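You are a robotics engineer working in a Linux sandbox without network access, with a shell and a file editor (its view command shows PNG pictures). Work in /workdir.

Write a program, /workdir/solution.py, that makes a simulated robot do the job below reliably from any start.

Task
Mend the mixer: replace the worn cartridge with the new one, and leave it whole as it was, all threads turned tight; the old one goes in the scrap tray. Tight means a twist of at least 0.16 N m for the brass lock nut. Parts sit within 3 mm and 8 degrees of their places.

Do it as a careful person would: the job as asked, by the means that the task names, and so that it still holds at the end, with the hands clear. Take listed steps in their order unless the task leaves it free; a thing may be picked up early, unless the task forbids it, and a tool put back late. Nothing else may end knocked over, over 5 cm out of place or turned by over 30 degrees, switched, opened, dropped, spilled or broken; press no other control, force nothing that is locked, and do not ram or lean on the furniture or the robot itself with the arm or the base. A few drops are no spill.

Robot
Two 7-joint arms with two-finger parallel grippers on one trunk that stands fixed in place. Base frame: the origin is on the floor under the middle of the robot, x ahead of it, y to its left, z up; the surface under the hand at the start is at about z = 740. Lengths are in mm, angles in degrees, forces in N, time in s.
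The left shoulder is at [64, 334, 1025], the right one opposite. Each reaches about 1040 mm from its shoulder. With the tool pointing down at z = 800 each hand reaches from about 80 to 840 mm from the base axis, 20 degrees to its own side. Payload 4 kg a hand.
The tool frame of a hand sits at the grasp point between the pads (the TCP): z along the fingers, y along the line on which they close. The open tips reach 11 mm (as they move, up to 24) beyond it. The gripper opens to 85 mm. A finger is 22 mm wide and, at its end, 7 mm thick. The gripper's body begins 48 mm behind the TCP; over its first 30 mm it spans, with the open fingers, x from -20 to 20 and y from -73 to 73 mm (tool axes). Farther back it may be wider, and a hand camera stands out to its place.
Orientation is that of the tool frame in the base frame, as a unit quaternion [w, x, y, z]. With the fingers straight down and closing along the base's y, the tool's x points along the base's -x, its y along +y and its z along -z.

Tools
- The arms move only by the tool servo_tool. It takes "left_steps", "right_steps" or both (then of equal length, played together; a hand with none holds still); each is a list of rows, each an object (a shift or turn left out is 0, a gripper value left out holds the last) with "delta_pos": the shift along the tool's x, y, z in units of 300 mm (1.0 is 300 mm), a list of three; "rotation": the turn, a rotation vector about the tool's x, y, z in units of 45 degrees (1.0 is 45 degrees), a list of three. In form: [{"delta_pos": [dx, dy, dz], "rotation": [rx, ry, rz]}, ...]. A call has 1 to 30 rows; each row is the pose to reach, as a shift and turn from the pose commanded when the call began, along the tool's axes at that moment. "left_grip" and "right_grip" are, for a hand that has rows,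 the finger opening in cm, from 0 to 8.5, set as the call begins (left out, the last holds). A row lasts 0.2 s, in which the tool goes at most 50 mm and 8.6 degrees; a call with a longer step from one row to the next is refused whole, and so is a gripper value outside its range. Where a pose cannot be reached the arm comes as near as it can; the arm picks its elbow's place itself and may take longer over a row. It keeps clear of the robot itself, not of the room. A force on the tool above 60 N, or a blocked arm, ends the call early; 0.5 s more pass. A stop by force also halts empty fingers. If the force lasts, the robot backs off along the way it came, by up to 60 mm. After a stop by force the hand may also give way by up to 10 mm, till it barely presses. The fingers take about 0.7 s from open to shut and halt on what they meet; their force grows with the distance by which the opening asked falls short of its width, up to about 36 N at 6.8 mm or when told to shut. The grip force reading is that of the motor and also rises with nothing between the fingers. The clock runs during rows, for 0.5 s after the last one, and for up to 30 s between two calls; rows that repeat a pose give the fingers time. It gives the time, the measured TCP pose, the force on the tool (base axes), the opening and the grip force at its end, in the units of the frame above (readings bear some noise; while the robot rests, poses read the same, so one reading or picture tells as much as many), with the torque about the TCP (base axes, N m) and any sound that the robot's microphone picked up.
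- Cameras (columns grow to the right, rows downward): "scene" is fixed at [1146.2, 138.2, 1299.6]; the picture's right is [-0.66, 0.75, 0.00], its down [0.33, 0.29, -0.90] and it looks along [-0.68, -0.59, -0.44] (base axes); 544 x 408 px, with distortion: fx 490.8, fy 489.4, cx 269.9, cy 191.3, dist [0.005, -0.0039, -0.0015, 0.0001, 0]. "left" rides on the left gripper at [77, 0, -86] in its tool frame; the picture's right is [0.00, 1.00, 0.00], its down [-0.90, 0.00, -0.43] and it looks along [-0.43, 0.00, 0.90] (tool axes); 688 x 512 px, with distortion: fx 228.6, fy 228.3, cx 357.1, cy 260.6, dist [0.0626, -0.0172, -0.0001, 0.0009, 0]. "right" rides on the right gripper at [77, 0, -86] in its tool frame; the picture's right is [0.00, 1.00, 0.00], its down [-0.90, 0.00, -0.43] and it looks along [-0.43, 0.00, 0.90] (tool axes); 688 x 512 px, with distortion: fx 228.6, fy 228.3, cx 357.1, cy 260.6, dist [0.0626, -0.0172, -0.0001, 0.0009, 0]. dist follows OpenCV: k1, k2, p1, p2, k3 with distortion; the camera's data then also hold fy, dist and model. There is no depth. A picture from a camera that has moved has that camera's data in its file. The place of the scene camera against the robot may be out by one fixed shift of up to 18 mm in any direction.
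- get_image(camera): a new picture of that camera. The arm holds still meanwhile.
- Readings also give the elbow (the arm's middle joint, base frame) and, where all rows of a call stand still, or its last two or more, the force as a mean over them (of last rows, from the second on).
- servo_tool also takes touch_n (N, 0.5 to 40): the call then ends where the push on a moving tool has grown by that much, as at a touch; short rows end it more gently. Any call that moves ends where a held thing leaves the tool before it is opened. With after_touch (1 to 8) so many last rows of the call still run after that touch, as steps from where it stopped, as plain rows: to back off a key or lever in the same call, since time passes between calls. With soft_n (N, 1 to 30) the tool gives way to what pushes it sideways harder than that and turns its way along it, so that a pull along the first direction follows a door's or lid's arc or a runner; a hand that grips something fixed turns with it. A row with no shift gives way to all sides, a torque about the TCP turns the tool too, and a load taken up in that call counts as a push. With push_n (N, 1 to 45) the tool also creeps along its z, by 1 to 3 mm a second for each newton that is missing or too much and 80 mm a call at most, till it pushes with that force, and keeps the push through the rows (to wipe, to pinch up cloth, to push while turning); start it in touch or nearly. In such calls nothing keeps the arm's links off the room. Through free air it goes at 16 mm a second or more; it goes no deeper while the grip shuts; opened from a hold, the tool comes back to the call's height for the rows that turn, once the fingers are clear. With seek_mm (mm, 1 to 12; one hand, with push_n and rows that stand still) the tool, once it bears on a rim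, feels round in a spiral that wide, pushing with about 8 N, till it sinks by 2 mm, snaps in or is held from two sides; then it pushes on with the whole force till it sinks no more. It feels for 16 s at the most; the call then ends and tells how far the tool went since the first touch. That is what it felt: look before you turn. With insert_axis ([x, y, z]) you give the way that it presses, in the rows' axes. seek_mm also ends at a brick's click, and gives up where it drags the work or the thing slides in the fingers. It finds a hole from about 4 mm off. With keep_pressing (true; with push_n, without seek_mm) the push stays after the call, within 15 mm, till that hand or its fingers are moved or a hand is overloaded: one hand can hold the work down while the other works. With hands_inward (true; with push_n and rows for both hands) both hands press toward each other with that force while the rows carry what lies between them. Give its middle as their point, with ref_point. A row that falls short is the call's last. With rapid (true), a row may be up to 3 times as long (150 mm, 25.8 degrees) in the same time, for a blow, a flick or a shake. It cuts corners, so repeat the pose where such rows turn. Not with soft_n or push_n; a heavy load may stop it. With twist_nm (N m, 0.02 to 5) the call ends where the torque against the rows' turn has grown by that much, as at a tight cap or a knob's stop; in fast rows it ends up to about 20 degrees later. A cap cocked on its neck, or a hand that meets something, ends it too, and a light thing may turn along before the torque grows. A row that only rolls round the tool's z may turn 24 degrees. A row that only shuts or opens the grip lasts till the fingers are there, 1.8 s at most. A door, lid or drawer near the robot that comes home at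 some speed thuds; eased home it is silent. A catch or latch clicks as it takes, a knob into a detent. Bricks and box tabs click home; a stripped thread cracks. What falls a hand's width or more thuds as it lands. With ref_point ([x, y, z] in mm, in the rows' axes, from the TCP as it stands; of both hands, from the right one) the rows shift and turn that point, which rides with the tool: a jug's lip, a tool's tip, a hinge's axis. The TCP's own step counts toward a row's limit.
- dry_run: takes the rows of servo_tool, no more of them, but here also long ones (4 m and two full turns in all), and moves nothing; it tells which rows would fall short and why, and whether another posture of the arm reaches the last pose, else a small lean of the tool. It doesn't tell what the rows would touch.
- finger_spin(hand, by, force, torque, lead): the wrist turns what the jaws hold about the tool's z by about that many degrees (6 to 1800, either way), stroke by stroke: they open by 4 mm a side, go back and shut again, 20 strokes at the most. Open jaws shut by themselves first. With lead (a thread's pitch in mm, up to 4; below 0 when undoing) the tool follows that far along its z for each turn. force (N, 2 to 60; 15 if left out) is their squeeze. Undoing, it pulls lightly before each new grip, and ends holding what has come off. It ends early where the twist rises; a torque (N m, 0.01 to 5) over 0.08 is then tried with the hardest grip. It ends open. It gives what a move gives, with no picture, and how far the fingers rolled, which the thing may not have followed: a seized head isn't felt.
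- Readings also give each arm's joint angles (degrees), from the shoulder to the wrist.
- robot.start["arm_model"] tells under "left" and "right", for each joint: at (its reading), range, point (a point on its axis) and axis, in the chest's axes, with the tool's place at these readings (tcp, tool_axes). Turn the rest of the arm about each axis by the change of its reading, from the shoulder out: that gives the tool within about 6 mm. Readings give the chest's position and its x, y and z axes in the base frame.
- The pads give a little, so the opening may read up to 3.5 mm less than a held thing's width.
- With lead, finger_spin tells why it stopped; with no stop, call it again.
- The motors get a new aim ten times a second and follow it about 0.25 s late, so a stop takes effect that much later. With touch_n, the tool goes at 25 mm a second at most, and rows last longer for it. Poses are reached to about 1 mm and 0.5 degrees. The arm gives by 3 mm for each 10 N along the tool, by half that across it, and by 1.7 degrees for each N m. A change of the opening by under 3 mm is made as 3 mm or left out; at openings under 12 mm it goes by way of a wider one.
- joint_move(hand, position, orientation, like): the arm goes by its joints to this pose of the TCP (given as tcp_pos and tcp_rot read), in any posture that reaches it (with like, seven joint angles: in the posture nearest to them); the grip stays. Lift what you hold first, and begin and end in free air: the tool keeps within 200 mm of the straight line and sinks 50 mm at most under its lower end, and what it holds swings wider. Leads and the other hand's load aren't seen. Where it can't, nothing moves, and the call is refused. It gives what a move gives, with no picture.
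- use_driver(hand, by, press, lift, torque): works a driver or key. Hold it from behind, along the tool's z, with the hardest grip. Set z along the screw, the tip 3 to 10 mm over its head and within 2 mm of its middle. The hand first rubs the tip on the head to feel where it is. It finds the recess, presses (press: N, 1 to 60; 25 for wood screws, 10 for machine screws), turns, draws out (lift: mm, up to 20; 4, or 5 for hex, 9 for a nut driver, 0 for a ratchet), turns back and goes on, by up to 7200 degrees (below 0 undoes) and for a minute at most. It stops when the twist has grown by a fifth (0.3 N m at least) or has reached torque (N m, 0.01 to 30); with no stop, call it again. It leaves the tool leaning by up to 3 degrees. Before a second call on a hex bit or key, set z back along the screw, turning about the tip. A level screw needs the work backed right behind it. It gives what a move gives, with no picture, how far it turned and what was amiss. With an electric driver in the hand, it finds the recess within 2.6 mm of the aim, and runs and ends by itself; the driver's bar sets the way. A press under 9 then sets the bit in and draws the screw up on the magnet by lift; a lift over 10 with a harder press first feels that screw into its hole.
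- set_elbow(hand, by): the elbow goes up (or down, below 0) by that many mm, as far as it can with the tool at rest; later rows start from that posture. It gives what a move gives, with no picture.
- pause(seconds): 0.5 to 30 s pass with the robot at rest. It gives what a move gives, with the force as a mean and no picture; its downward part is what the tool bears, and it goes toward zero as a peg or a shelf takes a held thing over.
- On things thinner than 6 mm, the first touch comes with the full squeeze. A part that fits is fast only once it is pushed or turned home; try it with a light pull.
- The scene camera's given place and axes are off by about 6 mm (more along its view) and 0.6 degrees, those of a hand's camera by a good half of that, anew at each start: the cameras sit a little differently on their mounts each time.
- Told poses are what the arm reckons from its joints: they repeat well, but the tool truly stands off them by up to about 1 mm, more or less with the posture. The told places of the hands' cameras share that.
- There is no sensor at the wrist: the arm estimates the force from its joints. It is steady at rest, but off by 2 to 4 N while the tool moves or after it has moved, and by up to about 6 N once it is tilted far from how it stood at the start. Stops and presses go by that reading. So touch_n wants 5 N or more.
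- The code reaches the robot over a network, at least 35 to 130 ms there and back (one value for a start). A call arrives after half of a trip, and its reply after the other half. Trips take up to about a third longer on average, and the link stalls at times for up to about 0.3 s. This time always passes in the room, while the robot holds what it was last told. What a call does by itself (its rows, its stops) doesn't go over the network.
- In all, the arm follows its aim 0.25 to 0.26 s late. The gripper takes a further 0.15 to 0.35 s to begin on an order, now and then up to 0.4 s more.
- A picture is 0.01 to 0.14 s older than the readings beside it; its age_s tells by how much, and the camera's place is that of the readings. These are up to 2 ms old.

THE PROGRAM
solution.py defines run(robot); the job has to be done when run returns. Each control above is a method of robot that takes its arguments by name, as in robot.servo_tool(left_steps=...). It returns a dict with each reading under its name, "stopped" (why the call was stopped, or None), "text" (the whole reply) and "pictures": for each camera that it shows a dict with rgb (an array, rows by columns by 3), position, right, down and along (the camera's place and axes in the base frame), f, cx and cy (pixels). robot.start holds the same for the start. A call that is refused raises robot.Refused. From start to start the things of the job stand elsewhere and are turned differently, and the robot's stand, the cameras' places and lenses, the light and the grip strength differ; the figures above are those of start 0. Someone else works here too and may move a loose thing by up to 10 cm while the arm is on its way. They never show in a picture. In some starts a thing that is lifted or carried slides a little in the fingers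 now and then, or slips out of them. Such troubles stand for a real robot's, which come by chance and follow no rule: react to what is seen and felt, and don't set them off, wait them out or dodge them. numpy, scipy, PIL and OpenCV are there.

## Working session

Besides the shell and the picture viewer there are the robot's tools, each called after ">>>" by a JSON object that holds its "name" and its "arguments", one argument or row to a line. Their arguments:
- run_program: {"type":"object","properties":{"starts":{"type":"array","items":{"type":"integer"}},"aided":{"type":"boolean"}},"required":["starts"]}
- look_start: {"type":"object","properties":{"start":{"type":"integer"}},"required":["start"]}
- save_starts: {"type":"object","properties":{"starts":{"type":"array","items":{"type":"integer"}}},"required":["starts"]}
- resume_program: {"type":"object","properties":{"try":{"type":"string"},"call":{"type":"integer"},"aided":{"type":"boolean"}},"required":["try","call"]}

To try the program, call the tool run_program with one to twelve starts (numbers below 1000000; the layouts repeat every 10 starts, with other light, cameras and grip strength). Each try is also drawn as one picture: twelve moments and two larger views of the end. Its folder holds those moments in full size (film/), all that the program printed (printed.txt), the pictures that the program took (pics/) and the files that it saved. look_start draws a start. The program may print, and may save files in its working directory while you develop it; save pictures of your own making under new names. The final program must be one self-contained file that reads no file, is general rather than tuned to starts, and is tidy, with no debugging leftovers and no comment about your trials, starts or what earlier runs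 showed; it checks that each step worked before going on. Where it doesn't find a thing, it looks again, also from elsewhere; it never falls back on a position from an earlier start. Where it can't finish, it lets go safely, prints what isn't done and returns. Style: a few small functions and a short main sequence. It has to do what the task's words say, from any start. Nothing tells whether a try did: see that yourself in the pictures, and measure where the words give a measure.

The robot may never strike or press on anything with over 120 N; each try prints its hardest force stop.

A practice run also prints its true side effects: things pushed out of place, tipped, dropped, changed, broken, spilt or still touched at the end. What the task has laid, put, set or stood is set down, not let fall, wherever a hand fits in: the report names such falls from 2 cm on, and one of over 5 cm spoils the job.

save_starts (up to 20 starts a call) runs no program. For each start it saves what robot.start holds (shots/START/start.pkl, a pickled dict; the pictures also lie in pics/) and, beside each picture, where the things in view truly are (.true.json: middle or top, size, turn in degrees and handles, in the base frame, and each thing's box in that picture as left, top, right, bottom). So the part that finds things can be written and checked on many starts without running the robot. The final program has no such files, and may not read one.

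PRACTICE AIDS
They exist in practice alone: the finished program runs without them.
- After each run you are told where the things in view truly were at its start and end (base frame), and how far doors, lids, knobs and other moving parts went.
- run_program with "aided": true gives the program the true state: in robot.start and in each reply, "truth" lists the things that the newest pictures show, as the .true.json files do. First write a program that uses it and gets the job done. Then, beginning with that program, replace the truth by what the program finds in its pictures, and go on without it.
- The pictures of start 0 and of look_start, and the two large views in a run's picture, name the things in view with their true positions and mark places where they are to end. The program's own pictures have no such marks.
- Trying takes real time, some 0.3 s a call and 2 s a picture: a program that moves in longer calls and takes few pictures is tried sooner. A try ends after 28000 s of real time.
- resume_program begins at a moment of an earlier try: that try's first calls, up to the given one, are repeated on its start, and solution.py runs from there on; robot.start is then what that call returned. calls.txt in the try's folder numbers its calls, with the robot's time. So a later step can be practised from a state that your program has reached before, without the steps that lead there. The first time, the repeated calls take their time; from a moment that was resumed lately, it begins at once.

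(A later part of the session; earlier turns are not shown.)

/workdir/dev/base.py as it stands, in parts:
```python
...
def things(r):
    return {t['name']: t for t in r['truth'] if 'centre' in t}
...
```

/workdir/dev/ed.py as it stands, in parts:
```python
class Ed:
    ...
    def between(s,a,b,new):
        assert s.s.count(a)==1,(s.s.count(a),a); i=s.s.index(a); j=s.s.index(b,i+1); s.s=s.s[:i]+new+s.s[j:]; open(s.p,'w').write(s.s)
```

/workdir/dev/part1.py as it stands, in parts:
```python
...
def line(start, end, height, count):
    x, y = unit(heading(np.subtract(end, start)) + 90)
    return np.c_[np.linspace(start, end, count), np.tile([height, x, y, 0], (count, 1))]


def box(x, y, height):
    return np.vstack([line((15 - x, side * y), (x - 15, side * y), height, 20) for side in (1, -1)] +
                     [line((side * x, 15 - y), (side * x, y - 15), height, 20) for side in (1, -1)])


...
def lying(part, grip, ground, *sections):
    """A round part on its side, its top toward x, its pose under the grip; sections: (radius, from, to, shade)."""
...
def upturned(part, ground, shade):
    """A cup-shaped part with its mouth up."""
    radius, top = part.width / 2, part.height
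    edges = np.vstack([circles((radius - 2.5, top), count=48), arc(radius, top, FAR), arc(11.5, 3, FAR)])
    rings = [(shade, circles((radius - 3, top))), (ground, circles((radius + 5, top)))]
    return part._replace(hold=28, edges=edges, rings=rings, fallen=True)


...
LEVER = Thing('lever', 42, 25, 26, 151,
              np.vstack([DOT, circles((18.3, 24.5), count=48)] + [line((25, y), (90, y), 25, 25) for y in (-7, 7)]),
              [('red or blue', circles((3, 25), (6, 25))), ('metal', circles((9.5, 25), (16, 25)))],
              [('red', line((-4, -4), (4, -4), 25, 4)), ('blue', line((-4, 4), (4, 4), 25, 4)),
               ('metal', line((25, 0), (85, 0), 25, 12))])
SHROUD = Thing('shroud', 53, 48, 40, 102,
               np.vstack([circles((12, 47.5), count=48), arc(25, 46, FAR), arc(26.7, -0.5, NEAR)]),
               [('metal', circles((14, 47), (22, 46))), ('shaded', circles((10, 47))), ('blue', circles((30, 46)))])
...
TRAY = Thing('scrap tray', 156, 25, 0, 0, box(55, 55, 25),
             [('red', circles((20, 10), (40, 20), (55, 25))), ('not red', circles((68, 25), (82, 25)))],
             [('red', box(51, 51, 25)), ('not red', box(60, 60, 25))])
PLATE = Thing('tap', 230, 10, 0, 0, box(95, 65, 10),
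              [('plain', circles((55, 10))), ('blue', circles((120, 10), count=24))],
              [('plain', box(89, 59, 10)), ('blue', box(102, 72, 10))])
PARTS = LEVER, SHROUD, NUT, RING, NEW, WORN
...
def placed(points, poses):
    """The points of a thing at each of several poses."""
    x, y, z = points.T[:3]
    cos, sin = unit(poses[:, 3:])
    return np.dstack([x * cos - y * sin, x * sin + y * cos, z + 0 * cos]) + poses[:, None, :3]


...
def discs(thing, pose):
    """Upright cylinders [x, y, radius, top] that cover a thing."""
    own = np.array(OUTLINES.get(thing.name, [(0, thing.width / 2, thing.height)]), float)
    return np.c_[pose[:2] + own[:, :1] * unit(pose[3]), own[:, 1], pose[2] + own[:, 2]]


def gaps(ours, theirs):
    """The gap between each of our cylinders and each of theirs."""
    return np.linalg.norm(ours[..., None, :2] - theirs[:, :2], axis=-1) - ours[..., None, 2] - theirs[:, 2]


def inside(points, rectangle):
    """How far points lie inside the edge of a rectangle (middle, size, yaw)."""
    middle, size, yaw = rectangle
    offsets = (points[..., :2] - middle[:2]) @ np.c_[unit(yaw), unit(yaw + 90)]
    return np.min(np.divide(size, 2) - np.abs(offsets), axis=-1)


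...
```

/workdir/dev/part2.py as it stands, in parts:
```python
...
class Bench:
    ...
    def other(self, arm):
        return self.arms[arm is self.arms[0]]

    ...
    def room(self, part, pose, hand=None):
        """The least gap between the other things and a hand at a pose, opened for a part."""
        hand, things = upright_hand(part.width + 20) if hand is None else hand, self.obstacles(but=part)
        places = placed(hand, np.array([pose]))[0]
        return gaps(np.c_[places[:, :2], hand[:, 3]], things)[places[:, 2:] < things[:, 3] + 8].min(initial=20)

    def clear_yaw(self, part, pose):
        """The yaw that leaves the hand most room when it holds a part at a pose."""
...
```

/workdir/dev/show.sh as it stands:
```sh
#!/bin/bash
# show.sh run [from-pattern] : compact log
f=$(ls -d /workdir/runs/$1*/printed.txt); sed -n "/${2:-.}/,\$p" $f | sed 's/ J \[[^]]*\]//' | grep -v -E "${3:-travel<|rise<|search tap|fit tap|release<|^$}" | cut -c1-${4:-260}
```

View /workdir/pics/sheet.png

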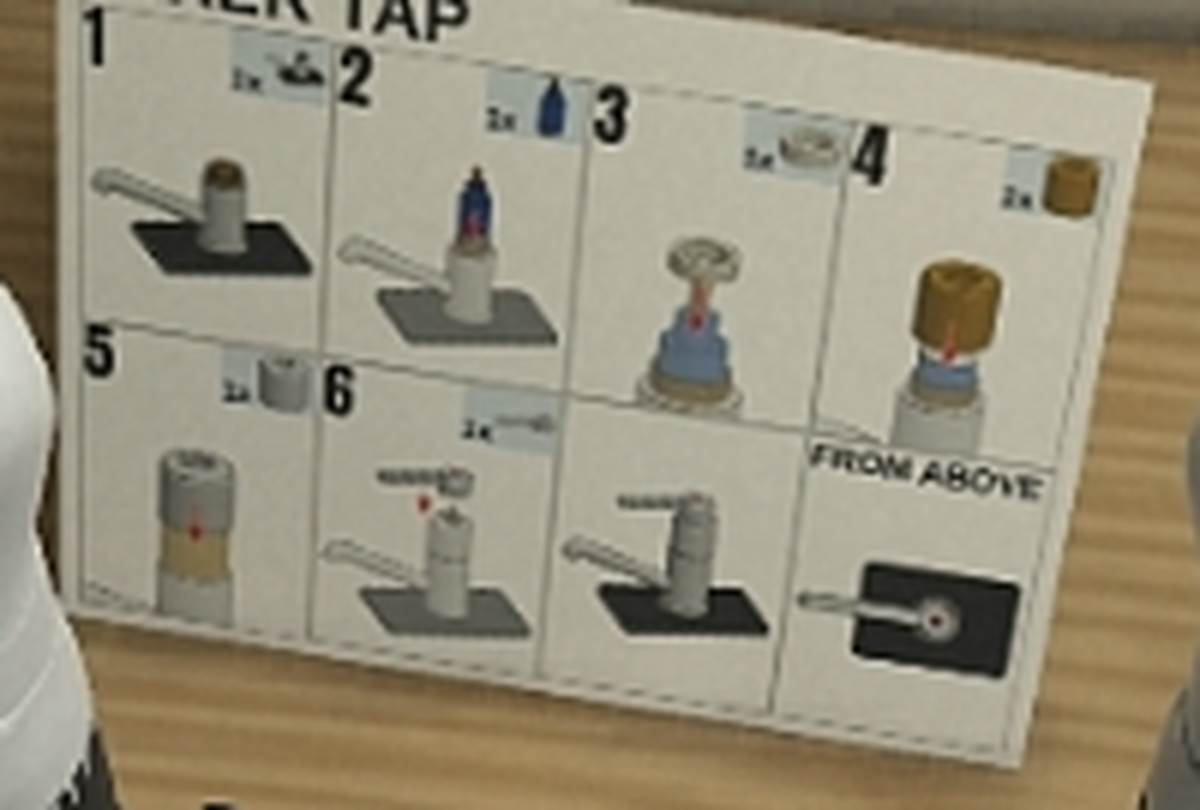

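```bash
cd /workdir; ls runs/025_start*/ -d; d=$(ls -d runs/025_start*/ | head -1); ls $d | grep png | tr '\n' ' '; cat dev/mont.py
```

```text
runs/025_start30/
runs/025_start31/
runs/025_start32/
runs/025_start33/
runs/025_start34/
runs/025_start35/
runs/025_start36/
runs/025_start37/
runs/025_start38/
runs/025_start39/
runs/025_start42/
runs/025_start43/
film.png v001_overlook_survey.png v002_calibrate_new.png v003_calibrate_new.png v004_calibrate_new.png v005_calibrate_new.png v006_calibrate_new.png v007_calibrate_new.png v008_view_tap_prepare.png v009_view_tap_lift_off.png v010_locate_park.png v011_view_tap_lift_off.png v012_locate_park.png v013_view_tap_lift_off.png v014_locate_park.png v015_view_tap_lift_off.png v016_locate_park.png v017_view_tap_lift_off.png v018_locate_scrap.png v019_locate_scrap.png v020_locate_scrap.png v021_locate_pick.png v022_view_tap_put_on.png v023_view_tap_put_on.png v024_locate_pick.png v025_view_tap_put_on.png v026_view_tap_put_on.png v027_locate_pick.png v028_view_tap_put_on.png v029_view_tap_put_on.png v030_locate_pick.png v031_view_tap_put_on.png v032_view_tap_put_on.png v033_locate_pick.png v034_view_tap_put_on.png v035_view_tap_put_on.png import sys,cv2,numpy as np
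# mont.py out cols scale [x0,y0,x1,y1|-] files
out,cols,sc,crop=sys.argv[1],int(sys.argv[2]),float(sys.argv[3]),sys.argv[4]
ims=[]
for f in sys.argv[5:]:
    im=cv2.imread(f)
    if crop!='-':
        x0,y0,x1,y1=map(int,crop.split(',')); im=im[y0:y1,x0:x1]
    im=cv2.resize(im,None,fx=sc,fy=sc,interpolation=cv2.INTER_CUBIC if sc>1 else cv2.INTER_AREA)
    cv2.putText(im,'/'.join(f.split('/')[-2:])[:-4],(4,14),0,0.45,(0,255,255),1)
    ims.append(im)
H=max(i.shape[0] for i in ims);W=max(i.shape[1] for i in ims)
o=np.zeros((H*((len(ims)+cols-1)//cols),W*cols,3),np.uint8)
for k,i in enumerate(ims): o[k//cols*H:k//cols*H+i.shape[0],k%cols*W:k%cols*W+i.shape[1]]=i
cv2.imwrite(out,o)
```

```bash
cd /workdir; python dev/mont.py pics/m.png 3 3 287,170,427,340 runs/025_start30/v0{17,21,22,23}*.png runs/025_start31/v0{21,23}*.png
```

```text
(no output)
```

View /workdir/pics/m.png

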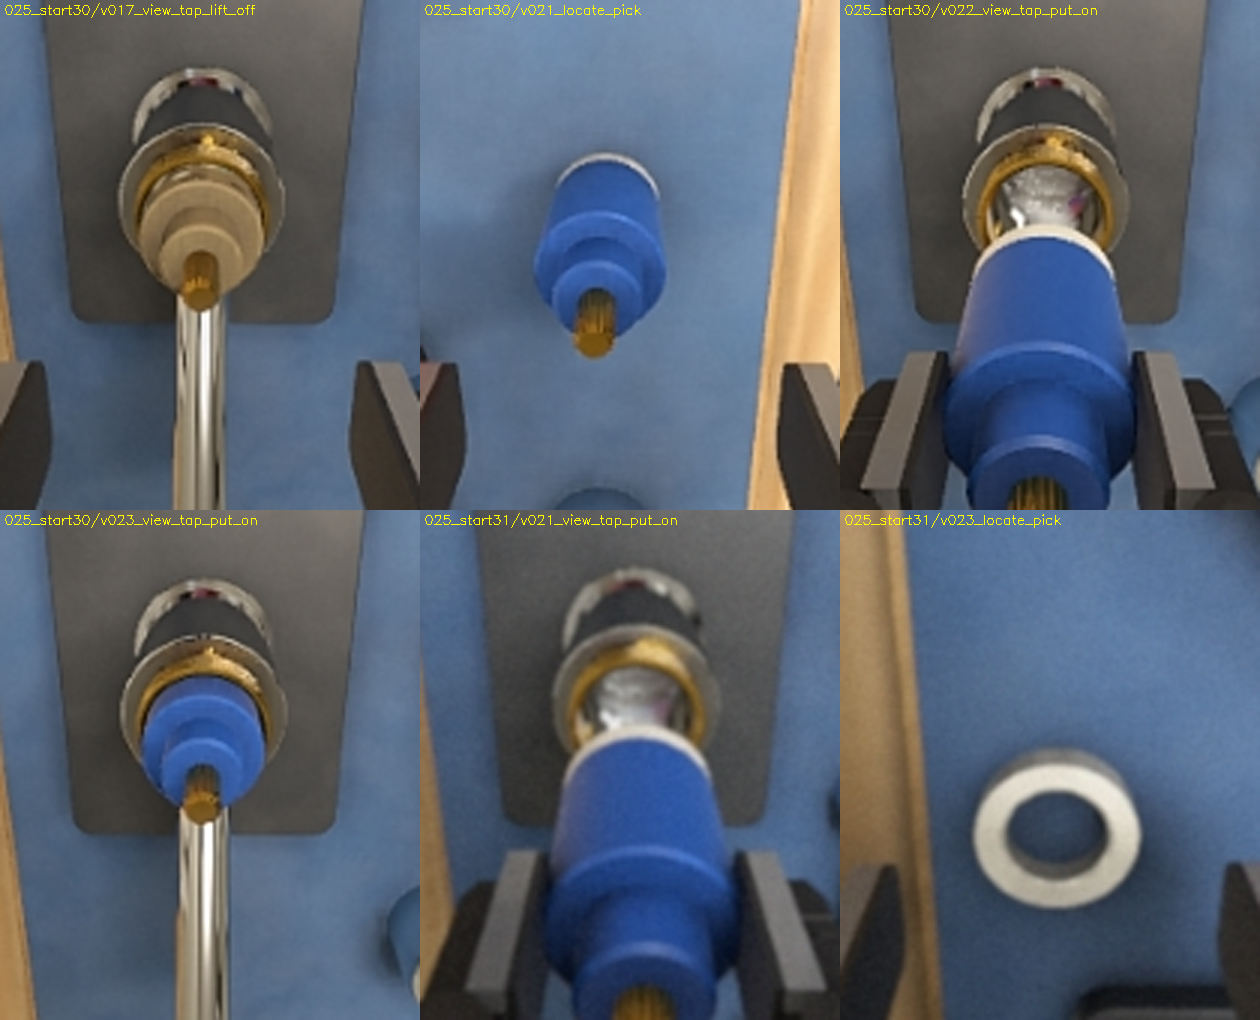

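```bash
cd /workdir; for s in 61 63 66 69; do echo "#### $s"; dev/show.sh 029_start$s 'INJECT' 'travel<|rise<|search|fit |release<|^$|rest<|turn_nut|roll<' 175 | head -${N:-48}; done
```

```text
#### 61
INJECT drop of lock nut at [476.3 296.1 978.8]
Trying again: the lock nut is not in the fingers.
[194.0] release l [432.  410.7 979.2] yaw -89.8 F [ 0.4 -0.8 -0.1] T -0.03 open 68.4 {'left_grip': 6.8}  
[195.1]  l [432.1 411.1 978.9] yaw -89.9 F [-0.1 -0.5 -1.5] T 0.16 open 68.4   
        TRUE thrust ring [521.0, 180.0, 887.0] yaw -90.0 tilt 0 [883.0, 892.0]
        TRUE brass lock nut [448.0, 348.0, 772.0] yaw -90.0 tilt 0 [751.0, 793.0]
[201.5] look v016_view_tap_lift_off
[204.8] lift_off<take l [521.5 180.2 957.8] yaw 90.3 F [ 0.9 -1.3 -0.7] T 0.00 open 68.4   
[208.0] lift_off<take l [521.6 180.4 900.2] yaw 90.3 F [ 0.9 -1.3  1.7] T 0.09 open 68.4 {'touch_n': 10}  
[210.0] grasp<lift_off l [521.6 180.8 900.3] yaw 90.3 F [-0.1 -0.8  0.2] T 0.03 open 34.8 {'left_grip': 0.0}  
[216.1] look v017_locate_pick
      . spot lock nut [450.4 348.3 751.6 127. ] 1.00 ERR [2.4 0.3 0.6] tilt 0.0 (2.9s)
[225.2] look v018_inspect_locate
      . spot lock nut [448.9 348.9 751.6 -43. ] 1.00 ERR [0.9 0.9 0.6] tilt 0.0 (1.6s)
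[231.1] pick<take l [449.1 348.3 789.3] yaw -29.7 F [-0.1 -0.5  0.5] T 0.09 open 70.8 {'touch_n': 10}  
[233.1] grasp<pick l [448.7 348.  789.4] yaw -29.8 F [ 0.1 -0.7  0.3] T 0.07 open 47.2 {'left_grip': 0.0}  
[234.5] pick<take l [448.7 348.8 819.3] yaw -29.8 F [ 1.7 -0.1 -4. ] T -0.15 open 47.2   
      . free_spot lock nut [431.7 410.5 751.6  90.3] 
[243.4] feel<new l [431.8 410.3 789.1] yaw -89.6 F [-0.2 -1.  -0.7] T -0.03 open 47.2 {'touch_n': 6.5} STOP row 10 (left hand): TOUCH 
      . feel -0.5 
[245.9] set_down<park l [431.4 410.5 838.5] yaw -89.6 F [ 1.6 -1.  -1.1] T 0.01 open 68.8   
        TRUE brass lock nut [431.0, 410.0, 772.0] yaw -150.0 tilt 0 [751.0, 793.0]
[247.0] look v019_inspect_locate
      . spot lock nut [431.8 410.7 751.6 -88.1] 0.93 ERR [0.8 0.7 0.6] tilt 0.0 (1.3s)
=== [247] step 5 after call 111: take_off thrust ring
[256.7] look v020_view_tap_lift_off
[259.3] lift_off<take l [521.5 180.6 958.6] yaw 90.4 F [ 0.  -0.9 -0.1] T 0.04 open 54.8   
[262.1] lift_off<take l [521.5 180.3 908.3] yaw 90.4 F [ 1.4 -0.3  1. ] T 0.07 open 54.8 {'touch_n': 10}  
[264.1] grasp<lift_off l [521.5 180.3 908.4] yaw 90.4 F [ 1.4 -0.3  0.8] T 0.07 open 34.8 {'left_grip': 0.0}  
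[266.5] lift_off<take l [521.1 180.8 978.7] yaw 90.4 F [ 1.3 -0.5 -0.8] T 0.03 open 34.4   
      . free_spot thrust ring [581.5 430.5 751.6  90.2] 
[273.7] feel<new l [582.1 429.4 775.8] yaw 105.2 F [ 0.5 -1.5  1.7] T -0.02 open 34.4 {'touch_n': 6.5} STOP row 10 (left hand): TOUCH 
      . feel -0.8 
[276.2] set_down<park l [581.6 430.6 805.8] yaw 105.2 F [ 1.2 -0.6 -0.9] T -0.15 open 55.5   
        TRUE thrust ring [582.0, 429.0, 755.0] yaw -85.0 tilt 0 [751.0, 760.0]
[277.3] look v021_inspect_locate
      . spot thrust ring [583.  429.2 751.6 106.5] 1.00 ERR [1.  0.2 0.6] tilt 0.0 
=== [277] step 6 after call 126: scrap worn cartridge
[283.2] look v022_view_tap_lift_off
[286.0] lift_off<take l [521.6 180.3 958.2] yaw 90.2 F [0.5 0.4 0.4] T -0.10 open 55.5   
[289.4] lift_off<take l [521.9 180.1 894.1] yaw 90.2 F [ 0.8 -0.4  1.7] T 0.10 open 55.5 {'touch_n': 10}  
[291.4] grasp<lift_off l [521.9 180.1 894.5] yaw 90.2 F [ 0.8 -0.3  2.2] T 0.08 open 34.8 {'left_grip': 0.0}  
[294.0] lift_off<take l [521.7 180.5 978.5] yaw 90.2 F [ 0.1 -0.5 -2.2] T -0.14 open 34.8   
INJECT drop of worn cartridge at [522.   53.7 977.8]
Trying again: the worn cartridge is not in the fingers.
[298.8] release l [521.  -73.8 978.7] yaw 90.5 F [ 1.1 -0.7 -0.6] T -0.12 open 54.8 {'left_grip': 5.5}  
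        TRUE worn cartridge [561.0, 65.0, 772.0] yaw -34.0 tilt 85 [744.0, 799.0]
[301.2] look v023_view_tap_lift_off
#### 63
INJECT drop of lock nut at [506.7 -63.2 977.3]
Trying again: the lock nut is not in the fingers.
[195.1] release r [ 469.6 -116.   977.5] yaw -82.0 F [-1.5 -1.1 -0.1] T 0.05 open 68.8 {'right_grip': 6.8}  
        TRUE thrust ring [572.0, 31.0, 887.0] yaw -90.0 tilt 0 [883.0, 892.0]
        TRUE brass lock nut [494.0, -83.0, 772.0] yaw -120.0 tilt 0 [751.0, 793.0]
[201.4] look v016_view_tap_lift_off
[204.6] lift_off<take r [571.   29.6 957.8] yaw 90.8 F [-2.8  0.1 -0.3] T -0.08 open 68.8   
[207.7] lift_off<take r [571.1  30.1 898.7] yaw 90.8 F [-1.9 -0.6 -0.7] T 0.11 open 68.8 {'touch_n': 10}  
[209.8] grasp<lift_off r [571.1  30.6 899.1] yaw 90.8 F [-0.6 -0.6 -1.1] T -0.01 open 35.0 {'right_grip': 0.0}  
[215.7] look v017_locate_pick
      . spot lock nut [ 494.   -83.1  750.4 -129. ] 0.98 ERR [-0.  -0.1 -0.6] tilt 0.0 (3.2s)
[222.6] look v018_inspect_locate
      . spot lock nut [ 493.8  -82.9  750.4 -166.4] 0.99 ERR [-0.2  0.1 -0.6] tilt 0.0 (1.6s)
[227.2] pick<take r [493.5 -83.1 788.2] yaw -164.8 F [-1.7 -0.1 -0.6] T 0.13 open 70.7 {'touch_n': 10}  
[229.1] grasp<pick r [493.7 -83.2 788.5] yaw -164.8 F [-1.5 -0.2 -0.8] T 0.09 open 47.5 {'right_grip': 0.0}  
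[230.4] pick<take r [493.4 -83.4 818.1] yaw -164.8 F [-0.9 -0.1 -1.9] T 0.02 open 47.5   
      . free_spot lock nut [ 460.9 -129.9  750.4   90.3] 
[239.6] feel<new r [ 461.  -129.7  788.6] yaw -89.6 F [-1.   0.8 -2.1] T 0.15 open 47.5 {'touch_n': 6.5} STOP row 10 (right hand): TOUCH 
      . feel 0.2 
[242.0] set_down<park r [ 460.9 -130.   837.7] yaw -89.7 F [-1.6 -0.2 -1.1] T 0.11 open 68.0   
        TRUE brass lock nut [462.0, -130.0, 772.0] yaw -45.0 tilt 0 [751.0, 793.0]
[243.4] look v019_inspect_locate
      . spot lock nut [ 461.8 -129.9  750.4  -90.5] 0.97 ERR [-0.2  0.1 -0.6] tilt 0.0 (1.6s)
=== [243] step 5 after call 109: take_off thrust ring
[253.2] look v020_view_tap_lift_off
[255.8] lift_off<take r [571.2  30.  957.7] yaw 90.5 F [-1.  -0.6 -1. ] T 0.27 open 55.1   
[258.8] lift_off<take r [571.4  30.1 907.3] yaw 90.5 F [-2.4 -1.  -0.7] T 0.08 open 55.1 {'touch_n': 10}  
[260.5] grasp<lift_off r [571.1  30.1 907.9] yaw 90.5 F [-2.4 -1.3  1.2] T 0.19 open 35.0 {'right_grip': 0.0}  
[262.9] lift_off<take r [571.   29.6 977.4] yaw 90.5 F [-2.1 -1.4 -1. ] T -0.02 open 35.0   
      . free_spot thrust ring [461.2 180.2 750.4  90.3] 
[269.5] feel<new r [462.1 180.4 775.2] yaw 90.3 F [-1.6 -1.2  0.1] T -0.15 open 34.6 {'touch_n': 6.5} STOP row 10 (right hand): TOUCH 
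      . feel -0.2 
[272.0] set_down<park r [462.4 180.7 804.4] yaw 90.4 F [-1.3 -1.1 -0.4] T -0.01 open 55.5   
        TRUE thrust ring [462.0, 181.0, 755.0] yaw -99.0 tilt 0 [751.0, 760.0]
[273.0] look v021_inspect_locate
      . spot thrust ring [462.4 180.  750.4  87.4] 1.00 ERR [ 0.4 -1.  -0.6] tilt 0.0 
=== [273] step 6 after call 124: scrap worn cartridge
[277.4] look v022_view_tap_lift_off
[279.9] lift_off<take r [569.9  29.4 957.7] yaw 90.3 F [-0.6 -0.9 -0.8] T 0.21 open 55.5   
[283.3] lift_off<take r [569.8  29.4 892.8] yaw 90.3 F [-2.3 -1.  -0.5] T 0.07 open 55.5 {'touch_n': 10}  
[285.1] grasp<lift_off r [570.   29.6 893.4] yaw 90.2 F [-0.9 -1.8  0. ] T 0.07 open 35.0 {'right_grip': 0.0}  
[287.7] lift_off<take r [570.4  30.1 977.6] yaw 90.2 F [-2.2 -1.4 -0.7] T 0.10 open 35.0   
INJECT drop of worn cartridge at [ 558.5 -135.5  977.9]
Trying again: the worn cartridge is not in the fingers.
[292.5] release r [ 550.4 -267.8  977.5] yaw 90.2 F [-1.  0.  0.] T 0.12 open 54.7 {'right_grip': 5.5}  
        TRUE worn cartridge [514.0, -168.0, 768.0] yaw -149.0 tilt 90 [748.0, 789.0]
[296.0] look v023_view_tap_lift_off
[298.4] lift_off<take r [570.6  30.  957.7] yaw 90.6 F [-1.4 -1.2 -1.3] T 0.13 open 54.7   
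#### 66
INJECT drop of worn cartridge at [ 440.2 -559.5  978.3]
Trying again: the worn cartridge is not in the fingers.
[267.6] release r [ 340.7 -643.4  977. ] yaw 45.5 F [ 0.7 -0.8  1.1] T -0.08 open 55.8 {'right_grip': 5.5}  
[268.5]  r [ 340.7 -643.4  978.3] yaw 45.5 F [ 0.4 -0.8  0.3] T -0.01 open 55.8   
        TRUE thrust ring [417.0, -510.0, 755.0] yaw -86.0 tilt 0 [751.0, 760.0]
        TRUE worn cartridge [453.0, -531.0, 769.0] yaw 143.0 tilt 90 [745.0, 793.0]
[271.1] look v020_view_tap_lift_off
[273.7] lift_off<take r [ 567.5 -454.   958.3] yaw 45.3 F [ 1.  -1.1  0.9] T 0.17 open 55.8   
[277.1] lift_off<take r [ 567.6 -454.4  894.3] yaw 45.3 F [ 1.5 -0.8  1. ] T 0.09 open 55.8 {'touch_n': 10}  
[278.8] grasp<lift_off r [ 567.7 -454.4  894.6] yaw 45.3 F [ 1.5 -0.7  1.2] T 0.10 open 0.0 {'right_grip': 0.0}  
[284.7] look v021_locate_pick
      . spot worn cartridge-lying [ 446.3 -541.   750.8   53.6] 0.77 ERR [ -6.7 -10.    5.8] tilt 90.0 (2.4s)
[291.6] look v022_inspect_locate
      . spot worn cartridge [ 445.8 -538.6  750.8   55.2] 0.75 ERR [-7.2 -7.6  5.8] tilt 90.0 (2.0s)
[302.2] pick<take r [ 445.5 -538.3  817.9] yaw 105.6 F [ 0.  -0.9  1.6] T -0.01 open 58.1 {'touch_n': 10}  
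[303.8] grasp<pick r [ 445.5 -538.3  818.1] yaw 105.5 F [ 0.  -0.7  1.7] T -0.01 open 0.0 {'right_grip': 0.0}  
Trying again: the worn cartridge is not in the fingers.
[305.3] release r [ 445.5 -538.3  818.1] yaw 105.5 F [-0.1 -0.7  1.7] T -0.02 open 54.7 {'right_grip': 5.5}  
[307.3]  r [ 445.4 -538.5  878.2] yaw 105.5 F [ 1.  -0.4 -0.1] T 0.01 open 54.7   
[308.3] look v023_inspect_locate
      . spot worn cartridge-lying [ 444.4 -542.2  750.8   52.4] 0.88 ERR [ -8.6 -11.2   5.8] tilt 90.0 (1.7s)
[318.9] pick<take r [ 444.5 -543.2  817.1] yaw 52.6 F [0.1 0.  2.3] T -0.06 open 58.5 {'touch_n': 10} STOP row 17 (right hand): TOUCH 
Trying again: the fingers met something on their way to the worn cartridge.
[319.7] release r [ 444.6 -542.5  816.9] yaw 52.5 F [-0.1 -0.6  2.9] T 0.00 open 58.5 {'right_grip': 5.85}  
[321.7]  r [ 445.  -542.4  876.5] yaw 52.5 F [ 1.7 -0.6  0.1] T -0.04 open 58.1   
[322.6] look v024_inspect_locate
      . spot worn cartridge [ 446.7 -539.1  750.8   54.4] 0.77 ERR [-6.3 -8.1  5.8] tilt 90.0 (1.6s)
[332.9] pick<take r [ 446.6 -539.   817.9] yaw 105.1 F [0.7 0.1 1.8] T 0.04 open 58.1 {'touch_n': 10}  
[334.6] grasp<pick r [ 446.6 -538.9  817.9] yaw 105.1 F [0.8 0.  1.8] T 0.04 open 0.0 {'right_grip': 0.0}  
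Trying again: the worn cartridge is not in the fingers.
[336.2] release r [ 446.6 -538.9  817.9] yaw 105.1 F [0.6 0.  1.9] T 0.04 open 54.7 {'right_grip': 5.5}  
[338.2]  r [ 446.4 -538.4  877.5] yaw 105.1 F [ 1.2 -0.7 -0.6] T -0.07 open 54.7   
[339.7] look v025_inspect_locate
      . spot worn cartridge-lying [ 444.8 -542.1  750.8   52.2] 0.88 ERR [ -8.2 -11.1   5.8] tilt 90.0 (1.8s)
[350.3] pick<take r [ 444.9 -542.3  818.3] yaw 52.2 F [ 2.2 -0.9  2. ] T -0.10 open 58.1 {'touch_n': 10} STOP row 16 (right hand): TOUCH 
Trying again: the fingers met something on their way to the worn cartridge.
[351.0] release r [ 444.9 -542.3  818.3] yaw 52.2 F [ 2.2 -0.9  1.6] T -0.11 open 58.1 {'right_grip': 5.8100000000000005}  
[353.0]  r [ 444.7 -542.2  877.9] yaw 52.2 F [ 1.3 -1.1 -0.3] T 0.01 open 58.1   
[353.9] look v026_inspect_locate
      . spot worn cartridge [ 446.9 -538.6  750.8   54.1] 0.77 ERR [-6.1 -7.6  5.8] tilt 90.0 (1.7s)
[364.2] pick<take r [ 446.6 -538.6  817.7] yaw 105.1 F [ 1.2 -1.8  1.3] T -0.09 open 58.1 {'touch_n': 10}  
[365.8] grasp<pick r [ 446.6 -538.6  816.9] yaw 105.5 F [ 1.4 -1.9  0.7] T 0.13 open 0.0 {'right_grip': 0.0}  
Stopped: the worn cartridge is not in the fingers. Not done: scrap worn cartridge, put_on new cartridge, put_on thrust ring, put_on lock nut, put_on shroud, put_on lever
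                                                                                                                                                                               
#### 69
INJECT drop of shroud at [ 615.9 -426.9  978.2]
Trying again: the shroud is not in the fingers.
[126.1] release r [ 540.9 -534.   978.1] yaw 45.4 F [-0.8  1.  -1.7] T -0.05 open 73.6 {'right_grip': 7.3}  
[127.1]  r [ 540.6 -533.6  977. ] yaw 45.4 F [-0.6  0.7 -0.9] T -0.03 open 73.6   
        TRUE chrome shroud [228.0, -302.0, 27.0] yaw -148.0 tilt 90 [-6.0, 59.0]
[129.3] look v014_view_tap_lift_off
      . on_tap shroud False 0.07 
[132.3] lift_off<take r [ 672.9 -348.   957.1] yaw 45.4 F [-1.5  0.3  0.2] T -0.03 open 73.6   
[135.7] lift_off<take r [ 673.5 -347.5  891.9] yaw 45.4 F [-0.6  0.8  1.1] T 0.18 open 73.6 {'touch_n': 10}  
[137.6] grasp<lift_off r [ 673.  -347.   892.5] yaw 45.4 F [-2.   2.7  0.6] T 0.20 open 47.6 {'right_grip': 0.0}  
        TRUE chrome shroud [642.0, -38.0, 27.0] yaw -148.0 tilt 90 [-11.0, 64.0]
[143.3] look v015_locate_pick
      . spot shroud-lying [ 363.3 -509.6  750.7  135. ] 0.73 ERR [-278.7 -471.6  761.7] tilt 90.0 (4.2s)
[152.4] look v016_inspect_locate
      . spot shroud None 0.00  (1.8s)
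[161.3] look v017_inspect_locate
      . spot shroud None 0.00  (1.8s)
[174.1] look v018_inspect_locate
      . spot shroud None 0.00  (2.0s)
[181.9] look v019_locate_pick
      . spot shroud-lying [ 632.1 -229.1  750.7   65.4] 0.82 ERR [  -9.9 -191.1  761.7] tilt 90.0 (3.1s)
[189.5] look v020_inspect_locate
      . spot shroud-lying [ 526.5 -260.   750.7   44.4] 0.63 ERR [-115.5 -222.   761.7] tilt 90.0 (1.8s)
[194.7] look v021_inspect_locate
      . spot shroud-lying [ 611.6 -226.8  750.7   22.3] 0.75 ERR [ -30.4 -188.8  761.7] tilt 90.0 (1.7s)
[203.0] look v022_inspect_locate
      . spot shroud-lying [ 695.7 -262.2  760.7   44.5] 0.72 ERR [  53.7 -224.2  771.7] tilt 90.0 (1.5s)
[207.7] look v023_inspect_locate
      . spot shroud-lying [ 704.7 -265.2  760.7   43.2] 0.77 ERR [  62.7 -227.2  771.7] tilt 90.0 (1.9s)
[217.1] pick<take r [ 706.  -266.5  851.3] yaw -137.1 F [-0.5 -0.4  0.4] T 0.04 open 76.4 {'touch_n': 10} STOP row 28 (right hand): TOUCH 
Trying again: the fingers met something on their way to the shroud.
[217.9] release r [ 705.5 -266.4  851.7] yaw -136.8 F [ 0.9 -1.5  0.6] T -0.02 open 76.4 {'right_grip': 7.640000000000001}  
[219.9]  r [ 705.  -265.1  910.8] yaw -136.8 F [-0.5  0.1 -1.3] T -0.15 open 75.9   
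[221.1] look v024_inspect_locate
      . spot shroud-lying [ 652.4 -207.8  750.7    7.5] 0.78 ERR [  10.4 -169.8  761.7] tilt 90.0 (1.9s)
[226.6] look v025_inspect_locate
      . spot shroud-lying [ 658.9 -201.5  750.7   27.4] 0.73 ERR [  16.9 -163.5  761.7] tilt 90.0 (1.9s)
[233.5] pick<take r [ 658.3 -201.   778.2] yaw -152.7 F [-0.4  0.3  2. ] T 0.24 open 75.9 {'touch_n': 10}  
[235.1] grasp<pick r [ 658.7 -200.7  779.8] yaw -152.7 F [-0.4  1.   1.5] T 0.08 open 16.1 {'right_grip': 0.0}  
Trying again: the shroud is not in the fingers.
[236.7] release r [ 658.7 -201.6  779.2] yaw -152.3 F [ 0.2 -0.3 -0.2] T -0.01 open 73.6 {'right_grip': 7.3}  
[238.6]  r [ 658.2 -200.9  839.6] yaw -152.3 F [ 0.2 -1.1 -1.8] T -0.15 open 73.6   
        TRUE tap lever [665.0, -198.0, 763.0] yaw -152.0 tilt 0 [751.0, 776.0]
[239.6] look v026_inspect_locate
      . spot shroud-lying [ 658.3 -203.6  750.7   14.3] 0.74 ERR [  16.3 -165.6  761.7] tilt 90.0 (1.7s)
[246.4] pick<take r [ 658.2 -203.7  778.1] yaw -165.6 F [-2.2 -0.2  1.6] T 0.15 open 73.6 {'touch_n': 10}  
[248.2] grasp<pick r [ 658.3 -203.6  778.3] yaw -165.6 F [-2.2  0.4  0.9] T 0.12 open 16.1 {'right_grip': 0.0}  
Trying again: the shroud is not in the fingers.
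```

```bash
cd /workdir/dev; cat > e12.py <<'E'
from ed import Ed
e = Ed('part1.py')
e("from itertools import cycle\n", "")
e("""# A thing without marks is round, and counts as turned so that its x points away from the camera.
Thing = namedtuple('Thing', 'name width height hold seat edges rings marks fallen', defaults=[(), False])
""", """# A thing without marks is round, and counts as turned so that its x points away from the camera.
# body: cylinders (distance along x, radius, height) that cover it; needs: the least score that proves it is there.
Thing = namedtuple('Thing', 'name width height hold seat edges rings marks body fallen needs', defaults=[(), (), False, 0.72])
""")
e("""    return part._replace(height=part.width, hold=28, edges=np.vstack(edges), rings=rings, fallen=True,
                         marks=marks + [(ground, np.vstack(beside + beyond))])
""", """    body = [(x - grip, axis, part.width) for x in np.linspace(axis / 2, part.height - axis / 2, 4)]
    return part._replace(height=part.width, hold=28, edges=np.vstack(edges), rings=rings, body=body, fallen=True,
                         marks=marks + [(ground, np.vstack(beside + beyond))])
""")
e("""               ('metal', line((25, 0), (85, 0), 25, 12))])
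""", """               ('metal', line((25, 0), (85, 0), 25, 12))],
              [(0, 21, 25), (40, 10, 25), (65, 10, 25), (90, 10, 25)])
""")
e("""              [('plain', box(89, 59, 10)), ('blue', box(102, 72, 10))])
""", """              [('plain', box(89, 59, 10)), ('blue', box(102, 72, 10))],
              [(0, 30, 176), (-40, 75, 10), (40, 75, 10), *[(x, 14, 116) for x in range(40, 170, 20)]])
""")
e("""          lying(SHROUD, 24, 'blue', (26.5, 0, 48, 'metal')), upturned(SHROUD, 'blue', 'metal')]

# Things that are not round, as cylinders: (distance along the thing, radius, height).
OUTLINES = {LEVER.name: [(0, 21, 25), (40, 10, 25), (65, 10, 25), (90, 10, 25)],
            PLATE.name: [(0, 30, 176), (-40, 75, 10), (40, 75, 10), *[(u, 14, 116) for u in range(40, 170, 20)]]}
SIGHT_BLOCKS = np.array([(0, 0, z) for z in range(60, 170, 15)] + [(u, 0, 100) for u in range(40, 170, 20)])
""", """          lying(SHROUD, 24, 'blue', (26.5, 0, 48, 'metal'))._replace(needs=0.84), upturned(SHROUD, 'blue', 'metal')]
SIGHT_BLOCKS = np.array([(0, 0, z) for z in range(60, 170, 15)] + [(x, 0, 100) for x in range(40, 170, 20)])
""")
e("np.array(OUTLINES.get(thing.name, [(0, thing.width / 2, thing.height)]), float)", "np.array(thing.body or [(0, thing.width / 2, thing.height)], float)")

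e = Ed('part2.py')
e("""        self.places, self.forms = {}, {}           # where each loose thing is, and whether it stands or has fallen
""", """        self.places, self.forms = {}, {}           # where each loose thing is, and how it stands or lies
""")
e("""        self.variations = cycle([0, 20, -20])      # from try to try, the tap is viewed from other sides
""", """        self.retries = 0                           # of the present step; each looks at things from other sides
""")
e("next(self.variations)", "(0, 20, -20)[self.retries % 3]")
e("""        others = [discs(other, self.places[other.name]) for other in PARTS
                  if other.name in self.places and other is not thing and thing is not TRAY]
""", """        others = [] if thing is TRAY else self.bodies(thing, TRAY).values()
""")
e("""    def obstacles(self, but):
        \"\"\"Cylinders that cover the tap, the other loose things, and whatever may stand behind the board.\"\"\"
        others = [discs(thing, self.places[thing.name]) for thing in (*PARTS, TRAY)
                  if thing.name in self.places and thing.name != but.name]
""", """    def bodies(self, *but):
        \"\"\"The cylinders that cover each loose thing but the given ones.\"\"\"
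        return {name: discs(self.forms[name], pose) for name, pose in self.places.items()
                if all(name != thing.name for thing in but)}

    def obstacles(self, but):
        \"\"\"Cylinders that cover the tap, the other loose things, and whatever may stand behind the board.\"\"\"
""")
e("np.vstack([discs(PLATE, self.tap), *others, [*behind", "np.vstack([discs(PLATE, self.tap), *self.bodies(but).values(), [*behind")
e.between("    def room(self, part, pose, hand=None):", "    def clear_yaw(", "")
e("""def inside(points""" if False else "# ---------------------------------------------------------------- The work place", "# ---------------------------------------------------------------- The work place")
e("""class Arm:
""", """def room(hand, pose, things):
    \"\"\"The least gap between things and a hand whose TCP is at a pose.\"\"\"
    places = placed(hand, np.array([pose]))[0]
    return gaps(np.c_[places[:, :2], hand[:, 3]], things)[places[:, 2:] < things[:, 3] + 8].min(initial=20)


class Arm:
""")
E
cat ed.py; grep -n "self.room\|\.room(" part2.py debug.py
```

```text
class Ed:
    def __init__(s,p): s.p='/workdir/dev/'+p; s.s=open(s.p).read()
    def __call__(s,a,b):
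        assert s.s.count(a)==1,(s.s.count(a),a); s.s=s.s.replace(a,b); open(s.p,'w').write(s.s)
    def between(s,a,b,new):
        assert s.s.count(a)==1,(s.s.count(a),a); i=s.s.index(a); j=s.s.index(b,i+1); s.s=s.s[:i]+new+s.s[j:]; open(s.p,'w').write(s.s)
part2.py:372:            return self.room(part, [*pose[:2], pose[2] + part.hold, yaw]) - askew / 15 - abs(arm.turn_to(yaw, pose)) / 100
part2.py:398:        rooms = [min(self.room(part, pose, LEANING_HAND), inside(pose, self.board) - 35) for pose in poses]
part2.py:414:        if self.room(part, [*pose[:2], z, yaw]) < 0:
debug.py:66:_log(Bench, 'tipping_spot', lambda b, r: f'{r} r {apart(r, b.arm.shoulder):.0f} tw {b.arm.twist(r[3], r):.0f} room {b.room(b.arm.held, r, LEANING_HAND):.0f}')
```

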